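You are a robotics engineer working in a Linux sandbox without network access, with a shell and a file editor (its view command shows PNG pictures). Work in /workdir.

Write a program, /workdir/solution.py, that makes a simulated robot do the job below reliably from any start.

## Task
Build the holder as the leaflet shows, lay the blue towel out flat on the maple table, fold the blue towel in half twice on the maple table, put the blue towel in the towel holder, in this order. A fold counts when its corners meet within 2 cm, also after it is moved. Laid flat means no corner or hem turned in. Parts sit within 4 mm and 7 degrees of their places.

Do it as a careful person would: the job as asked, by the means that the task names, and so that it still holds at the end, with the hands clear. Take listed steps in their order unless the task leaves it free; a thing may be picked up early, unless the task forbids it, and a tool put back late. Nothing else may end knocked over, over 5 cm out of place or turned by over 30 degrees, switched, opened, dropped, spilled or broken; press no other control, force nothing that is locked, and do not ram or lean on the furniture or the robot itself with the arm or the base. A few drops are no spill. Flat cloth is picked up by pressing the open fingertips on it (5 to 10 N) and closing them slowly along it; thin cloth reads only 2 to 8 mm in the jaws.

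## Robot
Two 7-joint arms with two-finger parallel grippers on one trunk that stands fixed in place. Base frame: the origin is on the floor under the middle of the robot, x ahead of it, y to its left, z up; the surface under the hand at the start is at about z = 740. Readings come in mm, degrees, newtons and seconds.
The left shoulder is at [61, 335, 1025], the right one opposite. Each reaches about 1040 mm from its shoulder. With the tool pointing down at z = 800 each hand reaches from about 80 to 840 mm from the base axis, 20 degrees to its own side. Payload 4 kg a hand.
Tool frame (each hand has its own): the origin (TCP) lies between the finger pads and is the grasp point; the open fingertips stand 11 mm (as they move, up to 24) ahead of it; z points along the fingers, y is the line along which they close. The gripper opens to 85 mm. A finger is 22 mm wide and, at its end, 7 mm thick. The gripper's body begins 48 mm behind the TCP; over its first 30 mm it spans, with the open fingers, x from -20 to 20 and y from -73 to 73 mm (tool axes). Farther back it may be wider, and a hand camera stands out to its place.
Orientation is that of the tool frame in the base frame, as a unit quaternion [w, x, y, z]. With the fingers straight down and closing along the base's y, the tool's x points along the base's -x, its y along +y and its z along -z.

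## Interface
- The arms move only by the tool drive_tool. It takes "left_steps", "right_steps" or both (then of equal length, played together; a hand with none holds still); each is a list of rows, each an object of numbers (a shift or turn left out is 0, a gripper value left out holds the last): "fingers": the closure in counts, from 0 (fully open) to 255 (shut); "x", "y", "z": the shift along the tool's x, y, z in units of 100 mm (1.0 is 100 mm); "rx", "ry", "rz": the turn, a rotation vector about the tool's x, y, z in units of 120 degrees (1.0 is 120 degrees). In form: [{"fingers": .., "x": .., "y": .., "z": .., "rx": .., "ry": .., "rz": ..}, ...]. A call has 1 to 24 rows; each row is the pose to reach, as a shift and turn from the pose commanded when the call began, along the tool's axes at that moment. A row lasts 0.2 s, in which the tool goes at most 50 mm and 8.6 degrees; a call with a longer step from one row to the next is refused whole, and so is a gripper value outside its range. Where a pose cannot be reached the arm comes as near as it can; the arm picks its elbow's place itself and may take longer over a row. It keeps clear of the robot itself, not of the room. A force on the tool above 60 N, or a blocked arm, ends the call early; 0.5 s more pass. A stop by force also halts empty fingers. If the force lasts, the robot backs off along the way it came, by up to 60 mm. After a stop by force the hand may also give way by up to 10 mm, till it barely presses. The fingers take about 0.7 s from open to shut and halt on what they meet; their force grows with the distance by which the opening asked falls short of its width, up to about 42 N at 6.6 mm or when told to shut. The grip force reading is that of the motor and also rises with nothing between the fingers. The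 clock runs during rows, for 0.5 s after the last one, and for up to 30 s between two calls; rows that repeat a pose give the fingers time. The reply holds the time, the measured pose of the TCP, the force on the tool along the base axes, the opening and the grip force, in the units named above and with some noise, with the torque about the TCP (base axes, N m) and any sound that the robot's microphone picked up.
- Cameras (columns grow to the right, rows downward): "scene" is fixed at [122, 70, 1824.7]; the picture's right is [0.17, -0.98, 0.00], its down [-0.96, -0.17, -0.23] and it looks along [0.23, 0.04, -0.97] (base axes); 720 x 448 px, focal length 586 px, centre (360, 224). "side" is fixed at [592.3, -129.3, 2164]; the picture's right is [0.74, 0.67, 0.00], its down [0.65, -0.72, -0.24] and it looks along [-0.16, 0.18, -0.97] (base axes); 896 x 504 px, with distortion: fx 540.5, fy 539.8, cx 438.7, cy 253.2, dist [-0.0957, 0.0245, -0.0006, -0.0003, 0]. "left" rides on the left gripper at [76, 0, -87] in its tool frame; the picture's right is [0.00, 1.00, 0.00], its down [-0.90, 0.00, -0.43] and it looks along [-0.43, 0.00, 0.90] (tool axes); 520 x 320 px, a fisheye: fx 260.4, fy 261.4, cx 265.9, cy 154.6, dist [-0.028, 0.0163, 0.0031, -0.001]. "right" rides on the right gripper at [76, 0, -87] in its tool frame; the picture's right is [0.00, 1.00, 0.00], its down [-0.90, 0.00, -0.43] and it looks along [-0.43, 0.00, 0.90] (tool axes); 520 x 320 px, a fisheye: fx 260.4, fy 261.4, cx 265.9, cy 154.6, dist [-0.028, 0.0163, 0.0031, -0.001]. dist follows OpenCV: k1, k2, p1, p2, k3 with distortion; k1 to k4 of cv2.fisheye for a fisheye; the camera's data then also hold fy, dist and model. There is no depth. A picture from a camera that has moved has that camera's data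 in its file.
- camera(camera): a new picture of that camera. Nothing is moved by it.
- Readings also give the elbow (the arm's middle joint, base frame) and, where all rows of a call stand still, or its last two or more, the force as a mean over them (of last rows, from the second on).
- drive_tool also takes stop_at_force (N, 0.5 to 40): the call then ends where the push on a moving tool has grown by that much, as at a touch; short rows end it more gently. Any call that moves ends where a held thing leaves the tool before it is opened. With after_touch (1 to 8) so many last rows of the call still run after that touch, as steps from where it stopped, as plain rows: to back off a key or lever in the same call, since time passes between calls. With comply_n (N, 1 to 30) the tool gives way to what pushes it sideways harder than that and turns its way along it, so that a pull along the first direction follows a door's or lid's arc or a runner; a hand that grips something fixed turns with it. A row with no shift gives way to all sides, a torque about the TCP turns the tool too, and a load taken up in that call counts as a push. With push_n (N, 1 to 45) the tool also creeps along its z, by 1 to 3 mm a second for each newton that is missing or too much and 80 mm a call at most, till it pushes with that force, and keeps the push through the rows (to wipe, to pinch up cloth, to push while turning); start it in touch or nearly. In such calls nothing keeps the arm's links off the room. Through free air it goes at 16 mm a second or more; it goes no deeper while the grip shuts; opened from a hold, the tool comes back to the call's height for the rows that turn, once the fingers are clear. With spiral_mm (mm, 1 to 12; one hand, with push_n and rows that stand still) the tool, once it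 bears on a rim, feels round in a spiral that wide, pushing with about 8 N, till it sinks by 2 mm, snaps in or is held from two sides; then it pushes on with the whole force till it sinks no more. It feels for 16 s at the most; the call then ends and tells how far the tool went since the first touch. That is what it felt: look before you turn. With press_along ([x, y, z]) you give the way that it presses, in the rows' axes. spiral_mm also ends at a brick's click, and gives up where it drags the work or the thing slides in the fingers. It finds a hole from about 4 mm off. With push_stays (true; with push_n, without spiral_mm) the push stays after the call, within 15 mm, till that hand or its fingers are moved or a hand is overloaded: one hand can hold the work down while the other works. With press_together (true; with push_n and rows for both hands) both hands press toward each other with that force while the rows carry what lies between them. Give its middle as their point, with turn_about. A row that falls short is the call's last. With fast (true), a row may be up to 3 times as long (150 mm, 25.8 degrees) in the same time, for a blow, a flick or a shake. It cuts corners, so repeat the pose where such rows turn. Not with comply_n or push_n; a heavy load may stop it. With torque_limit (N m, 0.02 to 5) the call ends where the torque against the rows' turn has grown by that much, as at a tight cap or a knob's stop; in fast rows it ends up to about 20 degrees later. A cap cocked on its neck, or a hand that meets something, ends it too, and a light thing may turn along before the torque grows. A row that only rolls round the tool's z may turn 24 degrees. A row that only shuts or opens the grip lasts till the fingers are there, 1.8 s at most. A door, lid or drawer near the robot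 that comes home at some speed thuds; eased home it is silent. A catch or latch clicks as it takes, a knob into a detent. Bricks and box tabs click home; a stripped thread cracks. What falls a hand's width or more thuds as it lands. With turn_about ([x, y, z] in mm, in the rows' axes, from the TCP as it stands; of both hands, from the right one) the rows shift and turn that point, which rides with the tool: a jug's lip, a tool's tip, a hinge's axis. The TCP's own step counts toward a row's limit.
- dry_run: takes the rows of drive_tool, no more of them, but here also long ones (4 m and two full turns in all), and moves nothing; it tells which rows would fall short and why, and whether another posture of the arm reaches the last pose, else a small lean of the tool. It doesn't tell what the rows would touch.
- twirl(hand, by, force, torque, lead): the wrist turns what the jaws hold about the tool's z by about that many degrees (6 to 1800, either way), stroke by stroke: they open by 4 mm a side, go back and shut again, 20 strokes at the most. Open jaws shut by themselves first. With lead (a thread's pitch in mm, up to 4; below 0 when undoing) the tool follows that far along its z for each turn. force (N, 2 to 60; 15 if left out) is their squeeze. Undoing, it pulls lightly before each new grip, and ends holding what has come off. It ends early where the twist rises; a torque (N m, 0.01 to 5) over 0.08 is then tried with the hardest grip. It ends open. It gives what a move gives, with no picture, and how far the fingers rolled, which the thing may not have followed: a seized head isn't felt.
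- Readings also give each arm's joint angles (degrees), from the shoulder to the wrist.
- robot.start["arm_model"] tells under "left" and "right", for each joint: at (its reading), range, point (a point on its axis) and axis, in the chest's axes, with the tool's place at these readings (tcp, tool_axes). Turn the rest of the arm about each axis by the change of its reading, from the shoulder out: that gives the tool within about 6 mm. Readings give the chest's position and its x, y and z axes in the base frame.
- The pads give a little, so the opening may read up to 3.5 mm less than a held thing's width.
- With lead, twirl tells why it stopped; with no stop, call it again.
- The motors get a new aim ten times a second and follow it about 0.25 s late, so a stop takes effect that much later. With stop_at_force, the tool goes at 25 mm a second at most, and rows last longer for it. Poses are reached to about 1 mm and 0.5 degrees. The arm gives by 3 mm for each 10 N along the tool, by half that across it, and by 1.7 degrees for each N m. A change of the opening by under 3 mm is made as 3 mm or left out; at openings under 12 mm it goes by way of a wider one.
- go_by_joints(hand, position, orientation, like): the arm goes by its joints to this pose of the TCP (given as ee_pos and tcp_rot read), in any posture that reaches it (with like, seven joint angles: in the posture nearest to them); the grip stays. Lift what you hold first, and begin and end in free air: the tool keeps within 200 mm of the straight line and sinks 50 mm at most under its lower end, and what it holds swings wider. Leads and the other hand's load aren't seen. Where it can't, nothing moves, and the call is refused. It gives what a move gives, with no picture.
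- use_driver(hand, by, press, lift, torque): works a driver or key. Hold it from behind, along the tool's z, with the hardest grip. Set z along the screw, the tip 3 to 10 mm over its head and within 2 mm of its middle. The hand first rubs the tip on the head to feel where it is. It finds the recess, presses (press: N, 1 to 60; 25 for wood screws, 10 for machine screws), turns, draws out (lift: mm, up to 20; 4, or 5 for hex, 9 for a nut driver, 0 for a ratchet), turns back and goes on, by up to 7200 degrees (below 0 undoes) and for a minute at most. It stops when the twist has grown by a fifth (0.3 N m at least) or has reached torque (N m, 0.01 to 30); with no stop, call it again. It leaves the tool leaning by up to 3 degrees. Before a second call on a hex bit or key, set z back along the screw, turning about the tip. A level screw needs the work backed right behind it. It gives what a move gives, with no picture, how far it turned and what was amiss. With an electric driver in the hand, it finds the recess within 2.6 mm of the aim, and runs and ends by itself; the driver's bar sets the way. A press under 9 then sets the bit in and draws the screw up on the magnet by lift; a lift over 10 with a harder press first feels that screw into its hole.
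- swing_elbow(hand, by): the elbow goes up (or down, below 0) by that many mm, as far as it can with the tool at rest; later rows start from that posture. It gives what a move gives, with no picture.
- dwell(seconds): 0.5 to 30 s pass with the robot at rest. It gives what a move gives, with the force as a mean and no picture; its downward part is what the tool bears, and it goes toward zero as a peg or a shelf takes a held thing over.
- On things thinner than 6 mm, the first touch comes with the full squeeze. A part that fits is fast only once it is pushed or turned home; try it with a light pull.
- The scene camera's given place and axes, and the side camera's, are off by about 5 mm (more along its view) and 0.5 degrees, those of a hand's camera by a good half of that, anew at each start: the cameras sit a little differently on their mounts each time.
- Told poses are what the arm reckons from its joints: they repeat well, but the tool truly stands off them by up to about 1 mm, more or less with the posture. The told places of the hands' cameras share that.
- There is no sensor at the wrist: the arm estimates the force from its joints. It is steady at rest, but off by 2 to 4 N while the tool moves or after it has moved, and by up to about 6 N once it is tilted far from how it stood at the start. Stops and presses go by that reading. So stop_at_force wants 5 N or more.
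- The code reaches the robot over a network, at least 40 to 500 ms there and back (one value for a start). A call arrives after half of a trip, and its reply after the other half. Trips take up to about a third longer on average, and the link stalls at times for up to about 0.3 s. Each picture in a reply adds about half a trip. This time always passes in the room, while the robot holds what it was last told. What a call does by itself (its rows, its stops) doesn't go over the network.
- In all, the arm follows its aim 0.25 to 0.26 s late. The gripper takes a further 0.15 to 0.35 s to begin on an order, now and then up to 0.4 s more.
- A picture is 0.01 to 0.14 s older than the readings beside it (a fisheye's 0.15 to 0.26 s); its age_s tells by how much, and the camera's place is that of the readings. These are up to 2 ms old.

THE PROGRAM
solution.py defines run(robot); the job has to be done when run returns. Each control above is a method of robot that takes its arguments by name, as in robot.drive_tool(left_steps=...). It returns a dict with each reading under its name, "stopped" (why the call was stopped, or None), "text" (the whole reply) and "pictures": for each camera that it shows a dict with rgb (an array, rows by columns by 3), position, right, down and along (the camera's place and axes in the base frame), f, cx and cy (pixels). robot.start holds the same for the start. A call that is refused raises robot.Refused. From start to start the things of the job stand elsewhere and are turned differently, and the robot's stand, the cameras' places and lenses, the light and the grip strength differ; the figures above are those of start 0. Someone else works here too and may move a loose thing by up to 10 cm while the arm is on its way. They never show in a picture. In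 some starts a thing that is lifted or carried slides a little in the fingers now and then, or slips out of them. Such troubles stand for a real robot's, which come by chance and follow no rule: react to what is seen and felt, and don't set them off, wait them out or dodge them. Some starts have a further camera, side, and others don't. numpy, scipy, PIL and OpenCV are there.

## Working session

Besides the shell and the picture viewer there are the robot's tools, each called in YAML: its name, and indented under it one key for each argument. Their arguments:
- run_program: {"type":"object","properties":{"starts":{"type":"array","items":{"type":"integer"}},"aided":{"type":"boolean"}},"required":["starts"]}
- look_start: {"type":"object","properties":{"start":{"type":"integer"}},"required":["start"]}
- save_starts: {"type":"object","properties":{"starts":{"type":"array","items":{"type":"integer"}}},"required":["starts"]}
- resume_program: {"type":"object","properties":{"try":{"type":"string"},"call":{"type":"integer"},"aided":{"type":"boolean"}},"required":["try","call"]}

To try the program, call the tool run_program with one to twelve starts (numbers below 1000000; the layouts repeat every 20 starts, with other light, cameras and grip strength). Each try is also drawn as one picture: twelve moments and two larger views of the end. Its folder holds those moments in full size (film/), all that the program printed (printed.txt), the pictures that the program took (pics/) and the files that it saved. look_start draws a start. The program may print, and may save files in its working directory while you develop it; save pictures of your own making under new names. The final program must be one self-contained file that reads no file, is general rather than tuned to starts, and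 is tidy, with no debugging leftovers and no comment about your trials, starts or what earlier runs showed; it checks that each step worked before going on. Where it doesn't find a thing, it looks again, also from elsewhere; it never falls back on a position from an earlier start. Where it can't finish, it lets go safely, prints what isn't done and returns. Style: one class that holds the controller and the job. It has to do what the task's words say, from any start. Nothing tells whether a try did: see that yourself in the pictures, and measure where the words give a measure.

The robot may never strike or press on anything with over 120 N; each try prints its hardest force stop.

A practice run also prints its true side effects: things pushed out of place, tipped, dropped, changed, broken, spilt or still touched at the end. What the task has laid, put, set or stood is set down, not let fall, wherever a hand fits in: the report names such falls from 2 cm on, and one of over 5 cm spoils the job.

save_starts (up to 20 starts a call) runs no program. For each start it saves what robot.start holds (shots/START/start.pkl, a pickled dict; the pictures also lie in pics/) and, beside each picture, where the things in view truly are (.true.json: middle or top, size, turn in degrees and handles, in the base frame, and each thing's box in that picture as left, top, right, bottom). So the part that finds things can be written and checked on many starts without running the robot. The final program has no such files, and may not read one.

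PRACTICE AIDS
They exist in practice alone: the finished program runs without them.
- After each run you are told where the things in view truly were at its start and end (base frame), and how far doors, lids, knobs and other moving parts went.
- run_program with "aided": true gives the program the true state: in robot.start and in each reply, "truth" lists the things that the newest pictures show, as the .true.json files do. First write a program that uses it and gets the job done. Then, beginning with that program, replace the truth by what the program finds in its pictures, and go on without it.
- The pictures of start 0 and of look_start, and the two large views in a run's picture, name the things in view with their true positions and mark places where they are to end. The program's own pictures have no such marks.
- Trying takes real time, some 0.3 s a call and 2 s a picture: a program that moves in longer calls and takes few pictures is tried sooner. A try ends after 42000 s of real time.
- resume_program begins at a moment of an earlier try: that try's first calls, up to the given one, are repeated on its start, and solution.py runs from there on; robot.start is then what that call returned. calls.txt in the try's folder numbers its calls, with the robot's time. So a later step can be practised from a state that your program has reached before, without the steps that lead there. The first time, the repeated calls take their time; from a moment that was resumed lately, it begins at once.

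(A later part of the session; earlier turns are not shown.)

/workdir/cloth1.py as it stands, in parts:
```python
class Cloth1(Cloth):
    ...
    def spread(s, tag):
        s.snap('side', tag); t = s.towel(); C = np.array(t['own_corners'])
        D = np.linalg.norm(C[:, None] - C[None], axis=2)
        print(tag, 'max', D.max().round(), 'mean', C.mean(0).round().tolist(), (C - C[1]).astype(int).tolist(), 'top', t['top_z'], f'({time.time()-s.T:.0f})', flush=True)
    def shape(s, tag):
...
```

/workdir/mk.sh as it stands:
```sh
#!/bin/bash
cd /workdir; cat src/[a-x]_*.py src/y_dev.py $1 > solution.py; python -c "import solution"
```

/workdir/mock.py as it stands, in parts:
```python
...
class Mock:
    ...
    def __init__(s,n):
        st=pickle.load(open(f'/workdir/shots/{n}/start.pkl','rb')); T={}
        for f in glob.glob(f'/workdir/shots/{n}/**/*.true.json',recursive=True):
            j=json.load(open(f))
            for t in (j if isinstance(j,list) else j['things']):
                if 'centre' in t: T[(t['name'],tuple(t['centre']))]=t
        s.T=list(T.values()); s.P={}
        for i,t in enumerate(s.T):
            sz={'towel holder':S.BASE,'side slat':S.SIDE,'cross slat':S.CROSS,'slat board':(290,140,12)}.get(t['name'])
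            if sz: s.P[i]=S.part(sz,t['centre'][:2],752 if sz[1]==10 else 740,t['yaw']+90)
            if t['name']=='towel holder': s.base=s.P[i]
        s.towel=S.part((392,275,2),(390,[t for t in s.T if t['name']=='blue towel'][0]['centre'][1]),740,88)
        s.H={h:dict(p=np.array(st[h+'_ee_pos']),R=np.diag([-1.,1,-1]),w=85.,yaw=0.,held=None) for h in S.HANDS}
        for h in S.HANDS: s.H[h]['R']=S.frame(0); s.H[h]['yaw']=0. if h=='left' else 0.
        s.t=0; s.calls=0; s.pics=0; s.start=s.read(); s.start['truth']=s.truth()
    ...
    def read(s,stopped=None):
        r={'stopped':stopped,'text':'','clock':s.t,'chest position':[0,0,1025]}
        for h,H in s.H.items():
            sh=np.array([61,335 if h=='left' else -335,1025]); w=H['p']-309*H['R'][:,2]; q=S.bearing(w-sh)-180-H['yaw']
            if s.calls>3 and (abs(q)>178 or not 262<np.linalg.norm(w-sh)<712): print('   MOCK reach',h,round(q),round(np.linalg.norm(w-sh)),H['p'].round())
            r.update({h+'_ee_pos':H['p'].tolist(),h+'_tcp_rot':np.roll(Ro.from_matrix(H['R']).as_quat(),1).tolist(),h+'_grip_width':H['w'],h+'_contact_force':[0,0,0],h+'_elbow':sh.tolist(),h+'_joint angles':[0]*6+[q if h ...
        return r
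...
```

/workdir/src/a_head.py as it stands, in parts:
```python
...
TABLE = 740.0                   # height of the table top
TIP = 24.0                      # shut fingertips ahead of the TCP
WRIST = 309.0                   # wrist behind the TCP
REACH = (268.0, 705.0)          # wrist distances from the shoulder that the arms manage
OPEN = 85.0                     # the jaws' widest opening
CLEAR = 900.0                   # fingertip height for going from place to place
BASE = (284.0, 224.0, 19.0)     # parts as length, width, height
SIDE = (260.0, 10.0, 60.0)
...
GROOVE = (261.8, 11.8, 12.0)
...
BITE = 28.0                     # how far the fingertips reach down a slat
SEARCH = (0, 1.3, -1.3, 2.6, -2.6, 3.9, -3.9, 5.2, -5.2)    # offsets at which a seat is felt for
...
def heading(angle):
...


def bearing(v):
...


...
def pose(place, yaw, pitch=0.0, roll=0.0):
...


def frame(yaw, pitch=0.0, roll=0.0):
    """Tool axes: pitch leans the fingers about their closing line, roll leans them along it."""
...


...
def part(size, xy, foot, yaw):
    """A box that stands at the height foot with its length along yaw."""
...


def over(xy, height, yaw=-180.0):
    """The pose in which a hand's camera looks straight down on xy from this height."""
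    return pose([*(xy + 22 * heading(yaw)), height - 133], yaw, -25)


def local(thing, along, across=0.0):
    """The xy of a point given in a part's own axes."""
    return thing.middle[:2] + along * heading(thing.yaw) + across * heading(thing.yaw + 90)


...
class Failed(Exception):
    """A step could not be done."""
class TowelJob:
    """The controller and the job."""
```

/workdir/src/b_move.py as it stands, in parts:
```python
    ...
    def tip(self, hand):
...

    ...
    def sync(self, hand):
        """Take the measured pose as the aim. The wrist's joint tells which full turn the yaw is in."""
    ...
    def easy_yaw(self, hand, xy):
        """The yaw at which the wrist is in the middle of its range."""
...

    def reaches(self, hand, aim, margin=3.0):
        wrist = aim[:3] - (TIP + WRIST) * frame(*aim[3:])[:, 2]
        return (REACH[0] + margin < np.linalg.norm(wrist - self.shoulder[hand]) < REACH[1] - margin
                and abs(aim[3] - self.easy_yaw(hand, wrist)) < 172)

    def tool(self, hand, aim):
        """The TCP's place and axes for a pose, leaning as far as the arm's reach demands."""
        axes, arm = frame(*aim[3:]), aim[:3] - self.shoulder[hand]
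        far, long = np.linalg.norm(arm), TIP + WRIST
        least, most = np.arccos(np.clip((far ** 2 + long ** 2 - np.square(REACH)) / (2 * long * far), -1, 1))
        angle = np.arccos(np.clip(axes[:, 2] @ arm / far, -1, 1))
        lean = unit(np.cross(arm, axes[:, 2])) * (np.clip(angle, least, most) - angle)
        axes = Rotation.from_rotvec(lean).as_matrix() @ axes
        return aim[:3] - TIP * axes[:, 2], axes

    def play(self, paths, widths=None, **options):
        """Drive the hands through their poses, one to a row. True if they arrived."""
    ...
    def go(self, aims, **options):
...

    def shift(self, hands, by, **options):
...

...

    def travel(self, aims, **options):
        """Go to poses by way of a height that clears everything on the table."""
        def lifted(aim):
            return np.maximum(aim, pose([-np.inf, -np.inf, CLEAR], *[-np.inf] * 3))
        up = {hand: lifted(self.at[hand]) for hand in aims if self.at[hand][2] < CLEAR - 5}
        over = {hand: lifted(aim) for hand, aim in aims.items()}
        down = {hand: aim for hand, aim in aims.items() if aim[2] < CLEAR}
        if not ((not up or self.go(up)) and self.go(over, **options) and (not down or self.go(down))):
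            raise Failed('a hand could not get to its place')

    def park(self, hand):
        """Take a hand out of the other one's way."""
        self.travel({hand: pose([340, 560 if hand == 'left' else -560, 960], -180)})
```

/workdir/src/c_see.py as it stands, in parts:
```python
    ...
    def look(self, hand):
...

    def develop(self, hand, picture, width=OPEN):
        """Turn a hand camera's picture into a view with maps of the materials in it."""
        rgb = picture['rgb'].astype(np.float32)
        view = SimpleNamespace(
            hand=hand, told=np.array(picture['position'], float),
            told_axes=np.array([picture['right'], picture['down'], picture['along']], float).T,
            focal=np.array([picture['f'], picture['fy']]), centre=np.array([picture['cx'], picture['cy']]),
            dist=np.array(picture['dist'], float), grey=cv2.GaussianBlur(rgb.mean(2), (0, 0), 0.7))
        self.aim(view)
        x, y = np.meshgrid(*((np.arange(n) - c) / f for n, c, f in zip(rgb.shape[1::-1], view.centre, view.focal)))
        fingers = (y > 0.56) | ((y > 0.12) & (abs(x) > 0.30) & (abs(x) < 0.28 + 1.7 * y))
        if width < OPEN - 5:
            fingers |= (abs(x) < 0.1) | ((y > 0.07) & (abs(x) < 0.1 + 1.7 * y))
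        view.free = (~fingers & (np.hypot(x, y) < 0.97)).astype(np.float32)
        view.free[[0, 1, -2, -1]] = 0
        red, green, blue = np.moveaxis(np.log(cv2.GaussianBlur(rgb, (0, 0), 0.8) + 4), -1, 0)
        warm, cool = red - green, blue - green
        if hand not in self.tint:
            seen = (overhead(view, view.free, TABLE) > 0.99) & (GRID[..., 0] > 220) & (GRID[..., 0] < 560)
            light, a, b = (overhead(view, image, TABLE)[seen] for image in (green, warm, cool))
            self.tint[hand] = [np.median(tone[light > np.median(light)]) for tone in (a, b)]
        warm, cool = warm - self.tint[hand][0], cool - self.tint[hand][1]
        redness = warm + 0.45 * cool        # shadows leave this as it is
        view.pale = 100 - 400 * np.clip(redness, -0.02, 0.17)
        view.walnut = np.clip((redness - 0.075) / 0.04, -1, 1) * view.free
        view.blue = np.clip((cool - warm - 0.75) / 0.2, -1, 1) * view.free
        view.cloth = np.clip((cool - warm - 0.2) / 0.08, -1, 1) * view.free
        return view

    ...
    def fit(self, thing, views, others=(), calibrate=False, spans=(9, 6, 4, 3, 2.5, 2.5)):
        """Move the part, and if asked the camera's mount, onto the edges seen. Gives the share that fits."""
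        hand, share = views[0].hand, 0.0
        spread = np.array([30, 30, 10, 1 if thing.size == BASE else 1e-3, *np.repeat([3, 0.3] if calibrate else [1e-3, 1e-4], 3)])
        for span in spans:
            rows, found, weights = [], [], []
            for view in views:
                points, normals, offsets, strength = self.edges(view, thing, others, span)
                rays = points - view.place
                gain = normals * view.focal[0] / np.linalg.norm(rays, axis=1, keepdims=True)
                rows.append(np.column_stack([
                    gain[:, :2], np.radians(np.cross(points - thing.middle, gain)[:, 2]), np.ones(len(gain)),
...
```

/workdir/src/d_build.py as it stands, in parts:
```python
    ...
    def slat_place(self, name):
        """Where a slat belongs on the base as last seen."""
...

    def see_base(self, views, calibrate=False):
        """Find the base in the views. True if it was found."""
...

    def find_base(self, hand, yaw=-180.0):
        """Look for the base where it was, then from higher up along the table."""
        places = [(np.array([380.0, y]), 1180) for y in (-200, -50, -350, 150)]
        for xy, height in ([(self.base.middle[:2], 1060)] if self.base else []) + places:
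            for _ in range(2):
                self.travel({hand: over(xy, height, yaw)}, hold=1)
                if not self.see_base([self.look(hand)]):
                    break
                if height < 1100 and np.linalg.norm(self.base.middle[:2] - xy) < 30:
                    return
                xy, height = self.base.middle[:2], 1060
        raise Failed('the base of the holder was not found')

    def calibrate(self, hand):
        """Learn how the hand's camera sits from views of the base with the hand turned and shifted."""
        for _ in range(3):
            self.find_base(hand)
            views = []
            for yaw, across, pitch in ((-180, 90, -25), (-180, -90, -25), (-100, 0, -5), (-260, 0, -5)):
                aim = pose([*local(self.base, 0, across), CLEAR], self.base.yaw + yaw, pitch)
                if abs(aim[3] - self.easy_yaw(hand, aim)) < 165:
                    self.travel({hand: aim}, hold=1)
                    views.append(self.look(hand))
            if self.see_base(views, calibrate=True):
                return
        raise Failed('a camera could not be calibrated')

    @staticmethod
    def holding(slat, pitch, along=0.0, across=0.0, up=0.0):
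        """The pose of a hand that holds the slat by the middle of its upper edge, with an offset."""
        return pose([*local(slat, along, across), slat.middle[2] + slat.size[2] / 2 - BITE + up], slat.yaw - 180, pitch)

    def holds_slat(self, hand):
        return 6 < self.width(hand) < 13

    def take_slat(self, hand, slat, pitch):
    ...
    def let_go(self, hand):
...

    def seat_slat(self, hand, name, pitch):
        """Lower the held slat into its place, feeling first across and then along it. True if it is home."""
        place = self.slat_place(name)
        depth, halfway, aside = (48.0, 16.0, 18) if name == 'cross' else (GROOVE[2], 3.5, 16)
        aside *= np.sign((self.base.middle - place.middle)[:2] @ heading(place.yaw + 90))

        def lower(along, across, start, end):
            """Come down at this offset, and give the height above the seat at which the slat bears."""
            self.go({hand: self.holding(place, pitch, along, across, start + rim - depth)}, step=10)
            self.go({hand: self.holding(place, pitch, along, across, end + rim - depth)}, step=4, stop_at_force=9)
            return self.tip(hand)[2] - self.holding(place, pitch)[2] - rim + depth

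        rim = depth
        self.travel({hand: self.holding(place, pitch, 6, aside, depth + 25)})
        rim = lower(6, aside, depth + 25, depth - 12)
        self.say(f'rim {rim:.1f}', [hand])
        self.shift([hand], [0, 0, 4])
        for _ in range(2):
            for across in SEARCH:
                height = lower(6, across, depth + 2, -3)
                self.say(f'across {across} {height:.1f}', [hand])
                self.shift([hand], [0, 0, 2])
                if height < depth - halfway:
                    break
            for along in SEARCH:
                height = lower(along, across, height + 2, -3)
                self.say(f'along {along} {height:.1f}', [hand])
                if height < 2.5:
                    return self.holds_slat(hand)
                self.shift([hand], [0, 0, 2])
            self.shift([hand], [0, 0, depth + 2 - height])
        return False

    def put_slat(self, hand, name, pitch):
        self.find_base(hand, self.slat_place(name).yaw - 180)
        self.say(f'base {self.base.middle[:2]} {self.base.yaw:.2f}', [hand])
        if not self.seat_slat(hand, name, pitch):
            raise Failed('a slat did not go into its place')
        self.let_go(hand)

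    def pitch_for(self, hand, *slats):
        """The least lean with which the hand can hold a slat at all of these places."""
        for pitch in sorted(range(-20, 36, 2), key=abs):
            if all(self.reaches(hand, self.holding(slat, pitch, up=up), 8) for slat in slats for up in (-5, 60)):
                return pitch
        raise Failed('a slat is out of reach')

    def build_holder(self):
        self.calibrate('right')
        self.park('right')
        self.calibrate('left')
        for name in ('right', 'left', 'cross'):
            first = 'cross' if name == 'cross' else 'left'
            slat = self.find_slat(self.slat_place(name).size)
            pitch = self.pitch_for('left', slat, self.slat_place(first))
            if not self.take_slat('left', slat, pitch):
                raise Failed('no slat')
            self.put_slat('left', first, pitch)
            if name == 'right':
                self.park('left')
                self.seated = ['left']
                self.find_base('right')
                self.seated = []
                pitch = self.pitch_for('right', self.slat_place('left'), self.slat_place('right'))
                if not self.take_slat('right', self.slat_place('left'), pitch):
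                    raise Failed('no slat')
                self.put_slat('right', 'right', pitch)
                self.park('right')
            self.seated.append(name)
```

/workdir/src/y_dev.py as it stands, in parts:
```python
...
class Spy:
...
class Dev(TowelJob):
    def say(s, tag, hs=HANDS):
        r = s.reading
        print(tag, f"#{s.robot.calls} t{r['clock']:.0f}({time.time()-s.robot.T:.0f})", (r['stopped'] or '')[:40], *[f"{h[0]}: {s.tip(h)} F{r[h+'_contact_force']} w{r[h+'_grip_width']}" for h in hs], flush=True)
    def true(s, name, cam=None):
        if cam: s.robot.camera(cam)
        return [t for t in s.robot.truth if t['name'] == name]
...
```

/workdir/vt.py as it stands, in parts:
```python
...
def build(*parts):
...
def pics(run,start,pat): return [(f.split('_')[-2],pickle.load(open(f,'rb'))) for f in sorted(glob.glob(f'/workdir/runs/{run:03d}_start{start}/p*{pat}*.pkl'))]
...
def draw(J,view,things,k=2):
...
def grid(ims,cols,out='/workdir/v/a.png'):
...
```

```bash
cd /workdir/runs; for s in 35 4; do echo == $s; grep -n -i -B0 "stopped\|sound\|thud" 028_start$s/log.txt | grep -v "the force on\|grew" | cut -c1-260 | tail -4; tail -9 028_start$s/calls.txt | cut -c1-200; done; for s in 1 8 13 22 4; do echo == $s; grep "^base\|^rim" 028_start$s/printed.txt | cut -c1-60; grep "^across\|^along" 028_start$s/printed.txt | awk '{printf "%s%s:%s ", substr($1,2,1),$2,$3} END {print ""}' | cut -c1-420; done
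```

```text
== 35
27 45.4 s camera
28 47.2 s drive_tool
29 48.2 s drive_tool
30 50.4 s drive_tool
31 52.0 s drive_tool
32 53.4 s drive_tool
33 54.4 s drive_tool
34 57.6 s drive_tool
35 59.1 s drive_tool
== 4
--
--
--
--
178 267.3 s camera
179 269.5 s drive_tool
180 270.7 s drive_tool
181 273.1 s drive_tool
182 274.9 s drive_tool
183 276.5 s drive_tool
184 277.7 s drive_tool
185 281.3 s drive_tool
186 282.8 s drive_tool
== 1
base [ 400.7 -213.6] -17.34 #35 t64(106)  l: [ 379.8 -207.1 
rim 17.2 #39 t70(116) stopped in row 9 (left hand): the forc
c0:12.1 c1.3:12.0 c-1.3:12.0 c2.6:11.8 c-2.6:11.8 c3.9:11.7 c-3.9:11.8 c5.2:11.7 c-5.2:11.6 l0:11.5 l1.3:11.6 l-1.3:11.4 l2.6:11.3 l-2.6:11.5 l3.9:11.1 l-3.9:11.2 l5.2:11.3 l-5.2:11.1 c0:10.9 c1.3:11.1 c-1.3:11.0 c2.6:11.0 c-2.6:10.8 c3.9:10.8 c-3.9:10.8 c5.2:10.8 c-5.2:10.8 l0:10.6 l1.3:10.4 l-1.3:10.4 l2.6:10.3 l-2.6:10.3 l3.9:10.1 l-3.9:10.3 l5.2:10.0 l-5.2:9.9 
== 8
base [ 383.6 -255.9] -11.06 #35 t67(108)  l: [ 361.1 -252.1 
rim 11.7 #39 t74(120) stopped in row 10 (left hand): the for
base [ 382.4 -258.4] -11.08 #65 t112(185)  r: [ 361.4 -253.3
rim 12.0 #69 t120(199) stopped in row 9 (right hand): the fo
c0:5.9 l0:5.4 l1.3:5.7 l-1.3:-0.1 c0:12.3 c1.3:12.0 c-1.3:11.9 c2.6:12.0 c-2.6:11.7 c3.9:11.6 c-3.9:11.6 c5.2:11.4 c-5.2:11.2 l0:11.3 l1.3:11.4 l-1.3:11.4 l2.6:11.2 l-2.6:11.0 l3.9:10.9 l-3.9:10.7 l5.2:10.7 l-5.2:10.7 c0:10.4 c1.3:10.4 c-1.3:10.2 c2.6:10.3 c-2.6:10.3 c3.9:10.1 c-3.9:10.2 c5.2:10.1 c-5.2:10.1 l0:9.6 l1.3:9.9 l-1.3:9.8 l2.6:9.5 l-2.6:9.5 l3.9:9.5 l-3.9:9.2 l5.2:9.1 l-5.2:9.0 
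== 13
base [ 406.  -123.6] -13.27 #35 t60(97)  l: [ 385.5 -120.2  
rim 12.0 #39 t66(108) stopped in row 10 (left hand): the for
base [ 407.6 -123.8] -13.72 #59 t94(156)  r: [ 385.  -117.9 
rim 12.1 #63 t100(166) stopped in row 10 (right hand): the f
c0:6.1 l0:-0.4 c0:11.9 c1.3:11.9 c-1.3:11.9 c2.6:11.9 c-2.6:11.8 c3.9:11.5 c-3.9:11.4 c5.2:11.3 c-5.2:11.2 l0:11.3 l1.3:11.0 l-1.3:10.9 l2.6:10.8 l-2.6:10.8 l3.9:10.6 l-3.9:10.6 l5.2:10.3 l-5.2:10.3 c0:10.2 c1.3:10.2 c-1.3:10.0 c2.6:9.9 c-2.6:9.8 c3.9:9.9 c-3.9:9.9 c5.2:9.8 c-5.2:9.6 l0:9.5 l1.3:9.3 l-1.3:9.3 l2.6:9.4 l-2.6:9.1 l3.9:9.1 l-3.9:8.9 l5.2:8.8 l-5.2:8.6 
== 22
base [ 370.7 -203.5] -9.21 #35 t60(99)  l: [ 349.1 -201.4  9
rim 15.8 #39 t65(108) stopped in row 8 (left hand): the forc
base [ 370.1 -202.9] -9.22 #120 t154(287)  r: [ 350.3 -198.7
rim 11.7 #124 t160(299) stopped in row 9 (right hand): the f
base [ 375.6 -200.9] -9.19 #201 t240(473)  l: [ 346.7 -198.9
rim 12.8 #205 t246(488) stopped in row 9 (left hand): the fo
c0:11.9 c1.3:11.9 c-1.3:11.8 c2.6:11.7 c-2.6:11.7 c3.9:11.7 c-3.9:11.6 c5.2:11.3 c-5.2:11.3 l0:11.4 l1.3:11.5 l-1.3:11.3 l2.6:11.1 l-2.6:11.1 l3.9:11.0 l-3.9:11.1 l5.2:10.9 l-5.2:10.8 c0:4.6 l0:4.6 l1.3:4.7 l-1.3:-0.9 c0:11.9 c1.3:12.0 c-1.3:11.9 c2.6:12.0 c-2.6:11.8 c3.9:11.7 c-3.9:11.5 c5.2:11.6 c-5.2:11.4 l0:11.2 l1.3:11.2 l-1.3:11.2 l2.6:11.1 l-2.6:10.9 l3.9:10.8 l-3.9:10.7 l5.2:10.5 l-5.2:10.5 c0:4.5 l0:-1.9 c0:
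== 4
base [ 398.5 -226.3] 25.71 #35 t67(107)  l: [ 378.5 -235.8  
rim 11.7 #39 t74(118) stopped in row 9 (left hand): the forc
base [ 399.3 -226.1] 25.66 #62 t111(176)  r: [ 379.2 -235.9 
rim 12.7 #66 t118(188) stopped in row 9 (right hand): the fo
base [ 398.6 -226.3] 25.76 #155 t233(427)  l: [ 379.6 -236.2
rim 12.8 #159 t240(442) stopped in row 9 (left hand): the fo
c0:12.0 c1.3:6.0 l0:1.2 c0:11.8 c1.3:11.9 c-1.3:12.0 c2.6:11.7 c-2.6:11.5 c3.9:11.5 c-3.9:11.4 c5.2:11.3 c-5.2:11.3 l0:11.3 l1.3:11.2 l-1.3:11.0 l2.6:11.1 l-2.6:11.0 l3.9:10.9 l-3.9:10.7 l5.2:10.6 l-5.2:10.7 c0:4.8 l0:4.5 l1.3:4.5 l-1.3:4.2 l2.6:4.4 l-2.6:-1.7 c0:5.7 l0:5.7 l1.3:5.7 l-1.3:-0.5 
```

```bash
cd /workdir/runs; python - <<'E'
import re,numpy as np
from scipy.spatial.transform import Rotation as Ro
for s,h in ((1,'left'),(8,'right'),(13,'right'),(22,'left')):
    t=open(f'028_start{s}/log.txt').read().split('\n#')
    out=[]
    for b in t[-75:]:
        if 'stop_at_force' in b.split('\n')[0]:
            q=eval(re.search(h+r'_tcp_rot: (\[.*?\])',b).group(1)); R=Ro.from_quat(np.roll(q,-1)).as_matrix()
            out.append((Ro.from_matrix(R*[-1,1,-1]).as_euler('ZXY',degrees=True)+[180,0,0]+180)%360-180)
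    print(s,np.round(out[::3],2).tolist())
E
```

```text
1 [[-17.25, -0.36, 0.06], [-17.25, -0.11, -0.02], [-17.14, -0.11, -0.02], [-17.14, 0.0, 0.0], [-17.25, 0.0, 0.0], [-17.14, -0.02, 0.11], [-17.14, 0.0, 0.0], [-17.38, 0.26, -0.19]]
8 [[-11.25, 0.11, 0.01], [-10.78, 0.11, 0.01], [-11.02, 0.0, 0.0], [-11.48, -0.01, 0.11], [-11.02, -0.01, 0.11], [-10.91, 0.1, 0.13], [-10.67, 0.1, 0.12], [-10.78, 0.24, -0.09]]
13 [[-13.55, 0.14, -0.21], [-13.55, 0.21, 0.14], [-14.14, 0.33, 0.16], [-14.14, 0.33, 0.16], [-13.55, -0.25, 0.2], [-13.55, 0.46, 0.05], [-14.14, 0.46, 0.06], [-14.01, -0.33, -0.16]]
22 [[-9.06, 0.23, 0.02], [-9.06, -0.24, 0.1], [-9.18, 0.02, -0.23], [-9.17, -0.25, 0.21], [-9.18, -0.09, -0.35], [-9.29, 0.45, 0.15], [-9.29, -0.23, -0.02], [-9.4, -0.12, 0.1]]
```

```bash
cd /workdir/runs; python - <<'E'
for s in (35,4):
    t=open(f'028_start{s}/log.txt').read().split('\n#')
    for b in t[-3:]:
        print(s,[l[:230] for l in b.split('\n') if not l.startswith(('right','chest','left_joint','left_elbow','left joints','left_ft','left_tcp'))])
E
```

```text
35 ['33 play {} clock: 54.4', 'left_ee_pos: [416.5, 450.4, 924.0]', 'left_contact_force: [-0.6, 1.6, -0.3]', 'left_grip_width: 10.0', 'left_finger_force: 32.1']
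35 ['34 play {} clock: 57.6', 'left_ee_pos: [368.5, 37.6, 939.1]', 'left_contact_force: [0.7, -0.2, -0.5]', 'left_grip_width: 10.0', 'left_finger_force: 33.2', 'left hand out of reach, approached as far as the arm can: row 10 (row 10: joint 1 at its end (1 is at the shoulder); short by 28.0 mm and 1.0 degrees)']
35 ['35 play {} clock: 59.1', 'left_ee_pos: [369.4, 35.9, 940.2]', 'left_contact_force: [-0.2, -0.3, 0.8]', 'left_grip_width: 85.2', 'left_finger_force: 0.0', 'left hand out of reach, approached as far as the arm can: row 1 (row 1: joint 1 at its end (1 is at the shoulder); short by 38.0 mm and 2.0 degrees)', '']
4 ['184 play {} clock: 277.7', 'left_ee_pos: [368.5, 427.8, 923.9]', 'left_contact_force: [-1.2, 0.2, -0.5]', 'left_grip_width: 10.1', 'left_finger_force: 32.8']
4 ['185 play {} clock: 281.3', 'left_ee_pos: [386.3, 92.3, 936.2]', 'left_contact_force: [-0.5, 0.1, -0.3]', 'left_grip_width: 10.1', 'left_finger_force: 33.2', 'left hand out of reach, approached as far as the arm can: row 8 (row 8: joint 1 at its end (1 is at the shoulder); short by 7.0 mm and 1.0 degrees)']
4 ['186 play {} clock: 282.8', 'left_ee_pos: [386.1, 92.4, 936.0]', 'left_contact_force: [-0.3, -1.0, -0.4]', 'left_grip_width: 84.7', 'left_finger_force: 0.0', 'left hand out of reach, approached as far as the arm can: row 1 (row 1: joint 1 at its end (1 is at the shoulder); short by 33.0 mm and 7.0 degrees)', '']
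```

```bash
cd /workdir; ls runs/028_start35/film runs/028_start4/film | tr '\n' ' '; python - <<'E'
import cv2,glob
from vt import grid
ims=[]
for s in (35,4,1,22):
    f=sorted(glob.glob(f'/workdir/runs/028_start{s}/film/*'))[-1]; im=cv2.imread(f); print(f,im.shape); ims.append(cv2.resize(im,None,fx=640/im.shape[1],fy=640/im.shape[1],interpolation=cv2.INTER_AREA))
grid(ims,2)
E
```

```text
runs/028_start35/film: 00_0s.png 01_5s.png 02_12s.png 03_12s.png 04_20s.png 05_28s.png 06_35s.png 07_44s.png 08_50s.png 09_50s.png 10_58s.png 11_59s.png  runs/028_start4/film: 00_0s.png 01_17s.png 02_40s.png 03_61s.png 04_80s.png 05_100s.png 06_121s.png 07_142s.png 08_167s.png 09_207s.png 10_245s.png 11_283s.png /workdir/runs/028_start35/film/11_59s.png (400, 640, 3)
/workdir/runs/028_start4/film/11_283s.png (400, 640, 3)
/workdir/runs/028_start1/film/11_189s.png (400, 640, 3)
/workdir/runs/028_start22/film/11_362s.png (400, 640, 3)
```

View /workdir/v/a.png

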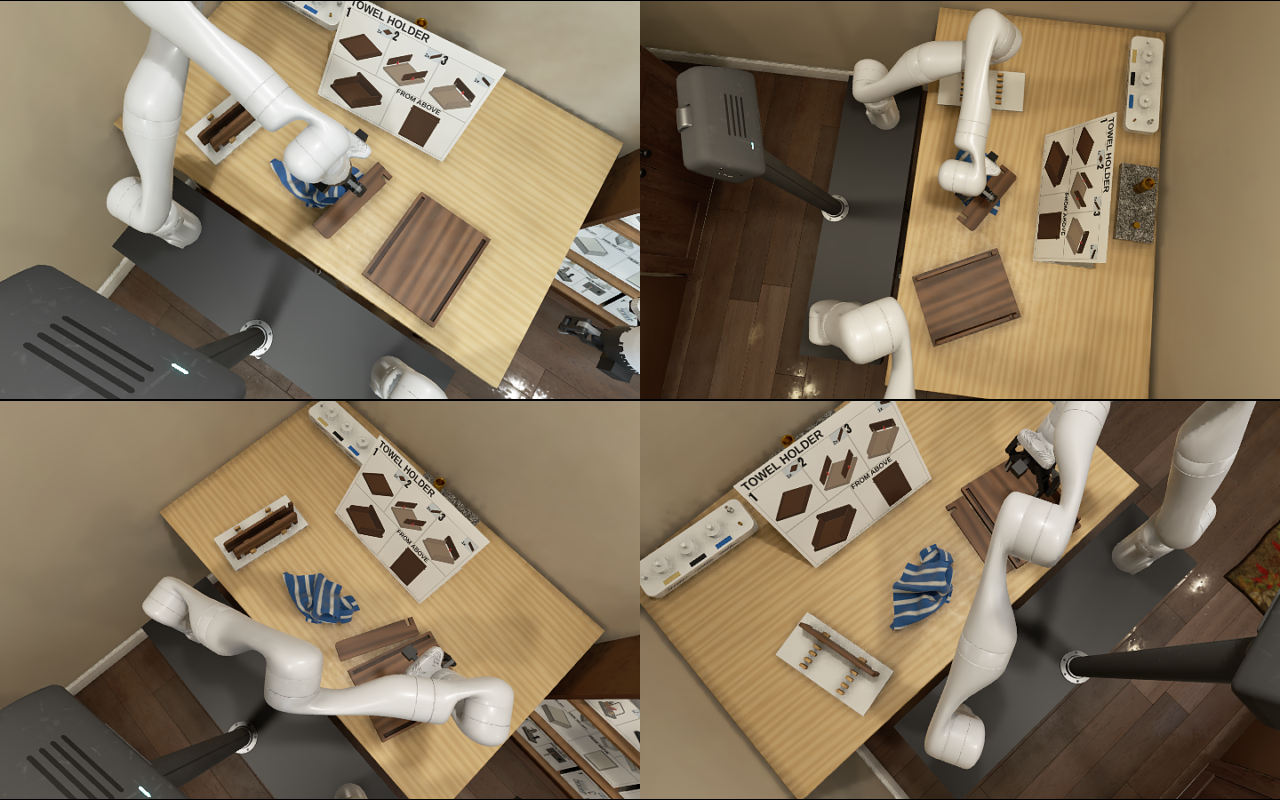

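```bash
cd /workdir/runs; cat > ../jl.py <<'E'
import re,sys,numpy as np
run,s,h,a,b=sys.argv[1:6]
t=('\n'+open(f'/workdir/runs/{int(run):03d}_start{s}/log.txt').read()).split('\n#')[1:]
last=None
for x in t:
    n=int(x.split()[0]); m=re.search(h+r'_joint angles: (\[.*?\])',x)
    if m and int(a)<=n<=int(b):
        q=np.round(eval(m.group(1))).astype(int).tolist()
        if q!=last: print(n,np.round(eval(re.search(h+r'_ee_pos: (\[.*?\])',x).group(1))).astype(int).tolist(),q,np.round(eval(re.search(h+r'_elbow: (\[.*?\])',x).group(1))).astype(int).tolist(),*[l[:150] for l in x.split('\n') if 'reach' in l])
        last=q
E
python ../jl.py 28 35 left 10 35; python ../jl.py 28 4 left 172 186; python ../jl.py 28 8 left 22 35
```

```text
11 [528, 339, 1004] [-37, 37, -63, 83, 33, 80, 153] [254, 487, 1364]
14 [333, -256, 949] [91, 48, 34, 62, -1, 66, -69] [60, 15, 1304]
16 [358, -167, 922] [91, 39, 34, 86, 2, 48, -64] [62, 63, 1350]
18 [349, -346, 922] [85, 61, 30, 37, -3, 74, -68] [101, -38, 1225]
20 [363, -258, 924] [73, 59, 34, 37, -25, 90, -131] [170, -15, 1240]
22 [364, -255, 924] [62, 50, 1, 50, -3, 74, 22] [217, 46, 1292]
24 [347, 411, 979] [28, -18, 41, 137, 11, 33, 7] [-50, 396, 1426]
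26 [356, 462, 979] [47, -23, 71, 130, 10, 38, 32] [-43, 454, 1414]
28 [418, 450, 924] [116, -28, 121, 111, 28, 58, 4] [156, 495, 1400]
29 [417, 450, 848] [123, -35, 129, 117, 38, 46, -4] [200, 520, 1374]
30 [417, 450, 808] [126, -39, 134, 119, 44, 40, -9] [228, 530, 1355]
31 [417, 450, 808] [126, -39, 135, 119, 44, 40, -9] [228, 530, 1355]
32 [418, 450, 838] [123, -36, 130, 118, 40, 45, -6] [206, 525, 1368]
33 [416, 450, 924] [115, -28, 120, 111, 28, 58, 3] [154, 497, 1400]
34 [368, 38, 939] [175, -43, 94, 113, 61, 72, -97] [340, 341, 1339] left hand out of reach, approached as far as the arm can: row 10 (row 10: joint 1 at its end (1 is at the shoulder); short by 28.0 mm and 1.0 degrees)
35 [369, 36, 940] [176, -43, 94, 113, 61, 72, -97] [340, 340, 1339] left hand out of reach, approached as far as the arm can: row 1 (row 1: joint 1 at its end (1 is at the shoulder); short by 38.0 mm and 2.0 degrees)
172 [353, -140, 799] [94, 75, 85, 84, -74, 87, -37] [43, -77, 1129]
173 [355, -138, 854] [94, 71, 89, 81, -70, 91, -38] [46, -69, 1159]
174 [355, -139, 924] [93, 65, 92, 76, -66, 97, -41] [52, -55, 1196]
175 [305, 466, 979] [44, -38, 54, 137, 36, 47, -10] [-119, 514, 1358]
177 [306, 424, 978] [41, -33, 45, 140, 33, 43, -18] [-106, 484, 1379]
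179 [369, 426, 924] [106, -24, 109, 120, 29, 56, -15] [119, 488, 1410]
180 [368, 425, 856] [116, -31, 120, 126, 40, 45, -25] [167, 516, 1387]
181 [369, 428, 816] [122, -36, 128, 129, 48, 38, -31] [200, 526, 1370]
183 [369, 428, 846] [117, -32, 122, 127, 42, 43, -26] [174, 520, 1383]
184 [368, 428, 924] [105, -24, 108, 120, 29, 56, -15] [118, 489, 1410]
185 [386, 92, 936] [175, -52, 92, 104, 58, 90, -154] [385, 345, 1292] left hand out of reach, approached as far as the arm can: row 8 (row 8: joint 1 at its end (1 is at the shoulder); short by 7.0 mm and 1.0 degrees)
186 [386, 92, 936] [175, -51, 92, 104, 58, 90, -154] [384, 345, 1293] left hand out of reach, approached as far as the arm can: row 1 (row 1: joint 1 at its end (1 is at the shoulder); short by 33.0 mm and 7.0 degrees)
22 [383, -253, 924] [57, 52, -8, 47, 4, 76, 29] [247, 54, 1282]
24 [317, 415, 978] [15, -21, 34, 139, 5, 35, 16] [-81, 374, 1419]
26 [318, 456, 978] [19, -20, 47, 137, 4, 35, 27] [-72, 383, 1421]
28 [380, 455, 924] [24, 20, 58, 117, -21, 54, 46] [199, 279, 1419]
29 [379, 456, 847] [14, 28, 49, 123, -32, 42, 56] [260, 288, 1393]
30 [380, 455, 808] [10, 33, 43, 125, -40, 36, 63] [293, 297, 1374]
32 [380, 455, 837] [13, 30, 48, 124, -34, 41, 58] [268, 289, 1388]
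33 [379, 455, 924] [24, 20, 58, 117, -21, 54, 46] [198, 279, 1419]
34 [351, -250, 948] [94, 46, 43, 69, -12, 57, -49] [44, 22, 1311]
```

```bash
cd /workdir; ls runs/028_start22/*.pkl | xargs -n1 basename | tr '\n' ' '; cat > t6.py <<'E'
from vt import *
ns=build('a_head','c_see','d_build'); globals().update(ns); np.set_printoptions(precision=1,suppress=True,linewidth=170)
J=TowelJob(); J.mount={'left':np.array([0.3,0,.9,.2,0,-.3]),'right':np.array([3.3,2.6,2.6,-.3,.1,.1])}; J.tint={}
P=pics(28,22,'left_'); J.develop(*P[0]); ims=[]
h,c=P[-3]; v=J.develop(h,c,10); J.base=part(BASE,(370.1,-202.9),740,-9.22); J.seated=['right']
print([t['centre'] for t in c['truth'] if t['name']=='towel holder' and 'centre' in t], J.see_base([v]),J.base)
ims.append(draw(J,v,[J.base,J.slat_place('right')],1.5))
h,c=P[0]; v=J.develop(h,c); J.seated=[]; J.see_base([v]); print(J.base); ims.append(draw(J,v,[J.base],1.5))
grid(ims,2)
E
python t6.py
```

```text
p001_right_findbase.pkl p002_right_findbase.pkl p003_right_calibrate.pkl p004_right_calibrate.pkl p005_right_calibrate.pkl p006_right_calibrate.pkl p007_left_findbase.pkl p008_left_calibrate.pkl p009_left_calibrate.pkl p010_left_calibrate.pkl p011_left_calibrate.pkl p012_left_findslat.pkl p013_left_findslat.pkl p014_left_findbase.pkl p015_right_findbase.pkl p016_right_findbase.pkl p017_left_findslat.pkl p018_left_findslat.pkl p019_left_findbase.pkl p020_left_run.pkl p021_left_run.pkl [[370.0, -203.0, 749.0]] True namespace(size=(284.0, 224.0, 19.0), middle=array([ 375.9, -201.1,  749.5]), yaw=np.float64(-9.170527626661421))
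namespace(size=(284.0, 224.0, 19.0), middle=array([ 371.5, -204.3,  749.5]), yaw=np.float64(-9.192399725060184))
```

View /workdir/v/a.png

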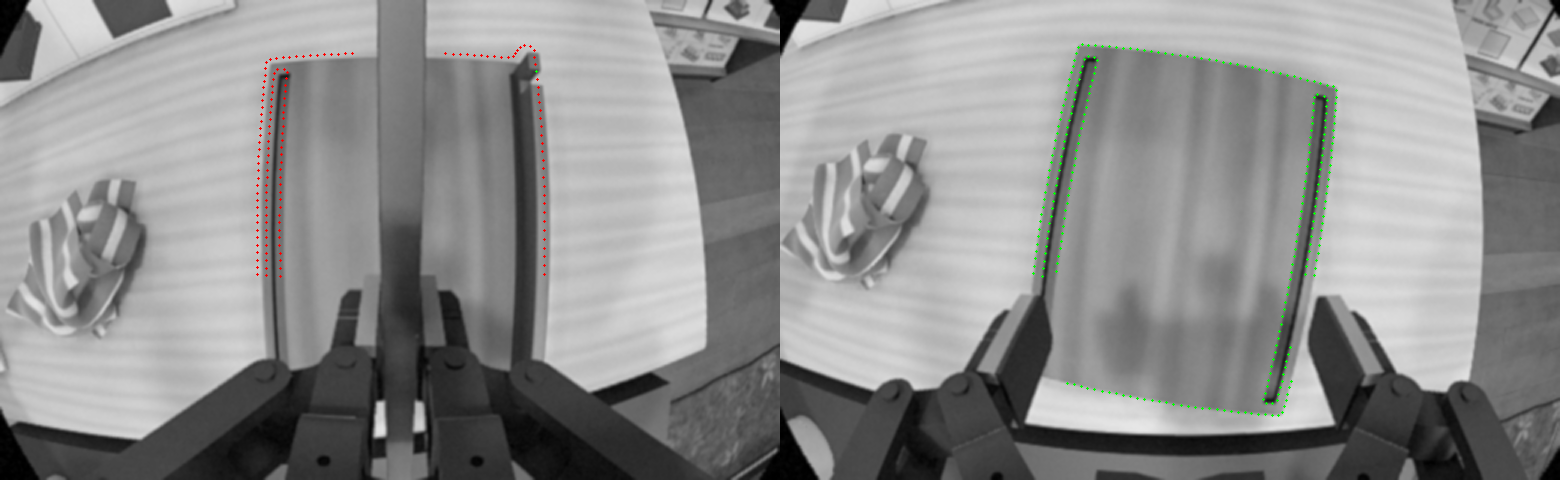

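```bash
cd /workdir; python - <<'E'
import re
def sub(f,a,b):
    s=open(f).read(); assert a in s,(f,a); open(f,'w').write(s.replace(a,b))
def cut(f,a,b,new):
    s=open(f).read(); i=s.index(a); j=s.index(b,i) if b else len(s); open(f,'w').write(s[:i]+new+s[j:])
f='src/c_see.py'
sub(f,"((y > 0.07) & (abs(x) < 0.1 + 1.7 * y))","((y > 0.07) & (abs(x) < 0.23)) | (y > 0.27)")
sub(f,"        fingers = (y > 0.56) | ((y > 0.12) & (abs(x) > 0.30) & (abs(x) < 0.28 + 1.7 * y))\n        if width < OPEN - 5:\n            fingers |= ","        if width > OPEN - 5:\n            fingers = (y > 0.56) | ((y > 0.12) & (abs(x) > 0.30) & (abs(x) < 0.28 + 1.7 * y))\n        else:\n            fingers = ")
sub(f,"np.array([30, 30, 10, 1 if thing.size == BASE else 1e-3, *np.repeat([3, 0.3] if calibrate else [1e-3, 1e-4], 3)])","np.array([30, 30, 10, 1, 3, 3, 3, 0.3, 0.3, 0.3])      # part, edge blur, camera shift and turn\n        spread[3:] *= 1 if calibrate else 1e-3")
f='src/a_head.py'
cut(f,"def over(xy","def local(thing","")
sub(f,"REACH = (","UPPER_ARM, FOREARM = 421.0, 314.0\nREACH = (")
f='src/b_move.py'
cut(f,"    def reaches(","    def tool(",'''    def posture(self, hand, aim):
        """The wrist's bearing and distance from the shoulder, and the lean of an upright arm's upper part."""
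        wrist = aim[:3] - (TIP + WRIST) * frame(*aim[3:])[:, 2] - self.shoulder[hand]
        far = np.linalg.norm(wrist)
        lift = np.arccos(np.clip((UPPER_ARM ** 2 + far ** 2 - FOREARM ** 2) / (2 * UPPER_ARM * far), -1, 1))
        return bearing(wrist), far, np.degrees(np.arccos(wrist[2] / far) - lift)

    def reaches(self, hand, aim, margin=3.0):
        """Whether the arm takes this pose with its elbow ahead of the shoulder and the wrist within its turn."""
        toward, far, lean = self.posture(hand, aim)
        return REACH[0] + margin < far < REACH[1] - margin and lean > 9 and 8 < toward - aim[3] < 352

    def vantage(self, hand, xy, height, yaw=None):
        """A pose in which the hand's camera looks at xy on the table from this height, as steeply as it can."""
        yaw = self.easy_yaw(hand, xy) if yaw is None else yaw
        for pitch in sorted(range(-55, 16, 5), key=lambda pitch: abs(pitch + 24)):
            axes = frame(yaw, pitch)
            sight = axes @ [-0.43, 0, 0.9]
            camera = np.array([*xy, TABLE]) + sight * (height - TABLE) / sight[2]
            aim = pose(camera - axes @ [76, 0, -87 - TIP], yaw, pitch)
            if self.reaches(hand, aim):
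                break
        return aim

''')
cut(f,"    def travel(","    def park(",'''    def untangle(self, hand):
        """Bring an arm whose elbow has gone round the shoulder back to an upright posture."""
        joints = self.reading[hand + '_joint angles']
        if joints[1] > 0 and abs(joints[2]) < 120:
            return
        aim = pose([430, np.clip(self.at[hand][1], *self.shoulder[hand][1] + [-150, 150]), 980], self.at[hand][3])
        toward, _, lean = self.posture(hand, aim)
        twist = np.clip(toward - 180 - aim[3], -150, 150)
        aim[3] = toward - 180 - twist
        place, axes = self.tool(hand, aim)
        side = 1 if hand == 'left' else -1
        self.reading = self.robot.go_by_joints(
            hand=hand, position=place.tolist(), orientation=np.roll(Rotation.from_matrix(axes).as_quat(), 1).tolist(),
            like=[float(-side * toward), float(lean), 0, 95, 0, 70, float(side * twist)])
        self.sync(hand)

    def travel(self, aims, **options):
        """Go to poses by way of a height that clears everything on the table."""
        def lifted(aim):
            return aim + pose([0, 0, max(0, CLEAR - aim[2])], 0)
        for _ in range(3):
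            low = {hand: lifted(self.at[hand]) for hand in aims if self.at[hand][2] < CLEAR - 5}
            if low:
                self.go(low)
            for hand in aims:
                self.untangle(hand)
            down = {hand: aim for hand, aim in aims.items() if aim[2] < CLEAR}
            if self.go({hand: lifted(aim) for hand, aim in aims.items()}, **options) and (not down or self.go(down)):
                return
        raise Failed('a hand could not get to its place')

''')
f='src/d_build.py'
sub(f,"def find_base(self, hand, yaw=-180.0):","def find_base(self, hand, yaw=None):")
sub(f,"over(xy, height, yaw)","self.vantage(hand, xy, height, yaw)")
sub(f,'''            for yaw, across, pitch in ((-180, 90, -25), (-180, -90, -25), (-100, 0, -5), (-260, 0, -5)):
                aim = pose([*local(self.base, 0, across), CLEAR], self.base.yaw + yaw, pitch)
                if abs(aim[3] - self.easy_yaw(hand, aim)) < 165:
''','''            for yaw, across in ((-260, 0), (-180, 80), (-180, -80), (-100, 0)):
                aim = self.vantage(hand, local(self.base, 0, across), 1035, self.base.yaw + yaw)
                if self.reaches(hand, aim):
''')
cut(f,"    @staticmethod\n    def holding","    def holds_slat",'''    @staticmethod
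    def holding(slat, pitch, along=0.0, across=0.0, up=0.0, tilt=0.0):
        """The pose of a hand that holds the slat by its middle, shifted, and tilted about a lower corner."""
        height, sine = slat.size[2] - BITE, np.sin(np.radians(tilt))
        z = slat.middle[2] - slat.size[2] / 2 + height + up + abs(sine) * slat.size[0] / 2
        return pose([*local(slat, along + height * sine, across), z], slat.yaw - 180, pitch + tilt)

''')
cut(f,"    def seat_slat(","    def pitch_for",'''    def seat_slat(self, hand, name, pitch):
        """Lower the held slat into its place by feel. True if it is home."""
        place = self.slat_place(name)
        depth = 48.0 if name == 'cross' else GROOVE[2]
        aside = 17 * np.sign((self.base.middle - place.middle)[:2] @ heading(place.yaw + 90))
        rim = depth

        def aim(along, across, height, tilt=0.0):
            return self.holding(place, pitch, along, across, rim + height, tilt)

        def lower(along, across=0.0, end=-depth - 3):
            """Come down at this offset till the slat bears, and tell how far under the rim that is."""
            self.go({hand: aim(along, across, end)}, step=4, stop_at_force=9)
            return aim(0, 0, 0)[2] - self.tip(hand)[2]

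        def hop(sunk, along):
            self.play({hand: [self.at[hand] + pose([0, 0, 2], 0), aim(along, 0, 2 - sunk)]})
            return lower(along)

        for lead, wide in ((1, 3.5), (-1, 5.0), (1, 7.0), (-1, 9.0)):
            # Setting the slat down beside its seat levels it in the fingers and gives the rim's height.
            self.travel({hand: aim(7 * lead, aside, 22)}) if self.at[hand][2] > CLEAR - 20 else self.go({hand: aim(7 * lead, aside, 6)})
            rim -= lower(7 * lead, aside, -14)
            self.say(f'rim {rim:.1f}', [hand])
            self.shift([hand], [0, 0, 4])
            sweep = np.interp(np.arange(15), [0, 7, 12, 14], [-wide, wide, -wide, 0])
            if name == 'cross':
                self.play({hand: [aim(7 * lead, -wide, 3), *(aim(7 * lead, across, -3.5) for across in sweep)]})
                sunk = lower(7 * lead)
                self.say(f'swept {sunk:.1f}', [hand])
                offsets = SEARCH if sunk > 16 else ()
            else:
                back, tilt = -lead * 3 * wide, lead * 6
                self.play({hand: [aim(back, -wide, 3, tilt), *(aim(back, across, -3.5, tilt) for across in sweep),
                                  aim(back, 0, -8, tilt), aim(back / 2, 0, -8, tilt), aim(0, 0, -8, tilt),
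                                  aim(lead, 0, -8, tilt / 2)]})
                sunk = lower(lead)
                self.say(f'swept {sunk:.1f}', [hand])
                offsets = lead * np.arange(3.5, 14, 2.5) if sunk > 3 else ()
            for along in offsets:
                if sunk < depth - 2.5:
                    sunk = hop(sunk, along)
                    self.say(f'hop {along} {sunk:.1f}', [hand])
            if not self.holds_slat(hand) or sunk >= depth - 2.5:
                return self.holds_slat(hand)
            self.shift([hand], [0, 0, sunk + 12], step=10)
        return False

    def put_slat(self, hand, name, pitch):
        self.find_base(hand, self.slat_place(name).yaw - 180)
        self.say(f'base {self.base.middle[:2]} {self.base.yaw:.2f}', [hand])
        if not self.seat_slat(hand, name, pitch):
            raise Failed('a slat did not go into its place')
        self.let_go(hand)

''')
sub(f,"self.holding(slat, pitch, up=up), 8) for slat in slats for up in (-5, 60)):","self.holding(slat, pitch, up=up, tilt=tilt), 5)\n                   for slat, up, tilt in product(slats, (-5, 60), (-6, 6))):")
sub(f,"                self.find_base('right')\n","                self.find_base('right')\n")
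f='src/y_dev.py'
cut(f,"        print(tag, f","    def true(",'''        with open('say.txt', 'a') as o: print(tag, f"#{s.robot.calls} t{r['clock']:.0f}({time.time()-s.robot.T:.0f})", (r['stopped'] or '')[:7], *[f"{h[0]}: {s.tip(h)} F{r[h+'_contact_force']} w{r[h+'_grip_width']}" for h in hs], file=o)
''')
f='mock.py'
sub(f,"s.H[h]['R']=S.frame(0); s.H[h]['yaw']=0. if h=='left' else 0.","s.H[h]['R']=S.frame(-180); s.H[h]['yaw']=-180.")
sub(f,"[0]*6+[q","[0,20,0,0,0,0]+[q")
sub(f,"            if s.calls>3 and","            far=np.linalg.norm(w-sh); lean=np.degrees(np.arccos((w-sh)[2]/far)-np.arccos(np.clip((421**2+far**2-314**2)/(842*far),-1,1)))\n            if s.calls>3 and lean<3: print('   MOCK lean',h,round(lean),H['p'].round(),s.calls)\n            if s.calls>3 and")
E
cat > e20.py <<'E'
class D(Dev):
    def find_slat(s, size):
        B = np.array(s.B)
        s.travel({'left': s.vantage('left', B[:2] + [-15, 0], 1060, -270)}, widths={'left': 85}, hold=1); s.look('left')
        S = [t for t in s.true('side slat' if size == SIDE else 'cross slat') if t['centre'][1] > 300]
        S = max(S, key=lambda t: t['centre'][1]); slat = part(size, S['centre'][:2], 752, S['yaw'] + 90)
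        s.travel({'left': pose([*local(slat, -25, 55), 905], slat.yaw - 270, -10)}, hold=1); s.look('left')
        return slat
def run(robot):
    J = D(Spy(robot)); J.B = J.true('slat board')[0]['centre']
    try:
        J.build_holder()
        for yaw in (-180, -90):
            J.travel({'left': J.vantage('left', J.base.middle[:2] + [60, 60], 1030, yaw)}, widths={'left': 85}, hold=1); J.look('left')
    except Failed as e: print('FAILED', e)
    open('mount.txt', 'w').write(repr({h: m.tolist() for h, m in J.mount.items()}))
E
./mk.sh e20.py; time python mock.py 1 4 8 13 15 18 14 2 2>&1 | cut -c1-300
```

```text
1 t 183 calls 90 pics 24
4 t 182 calls 90 pics 23
8 t 181 calls 90 pics 24
13 t 184 calls 91 pics 24
15 t 182 calls 90 pics 24
18 t 182 calls 90 pics 24
14 t 181 calls 90 pics 24
2 t 182 calls 90 pics 24
real	0m39.459s
user	0m33.542s
sys	0m6.117s
```

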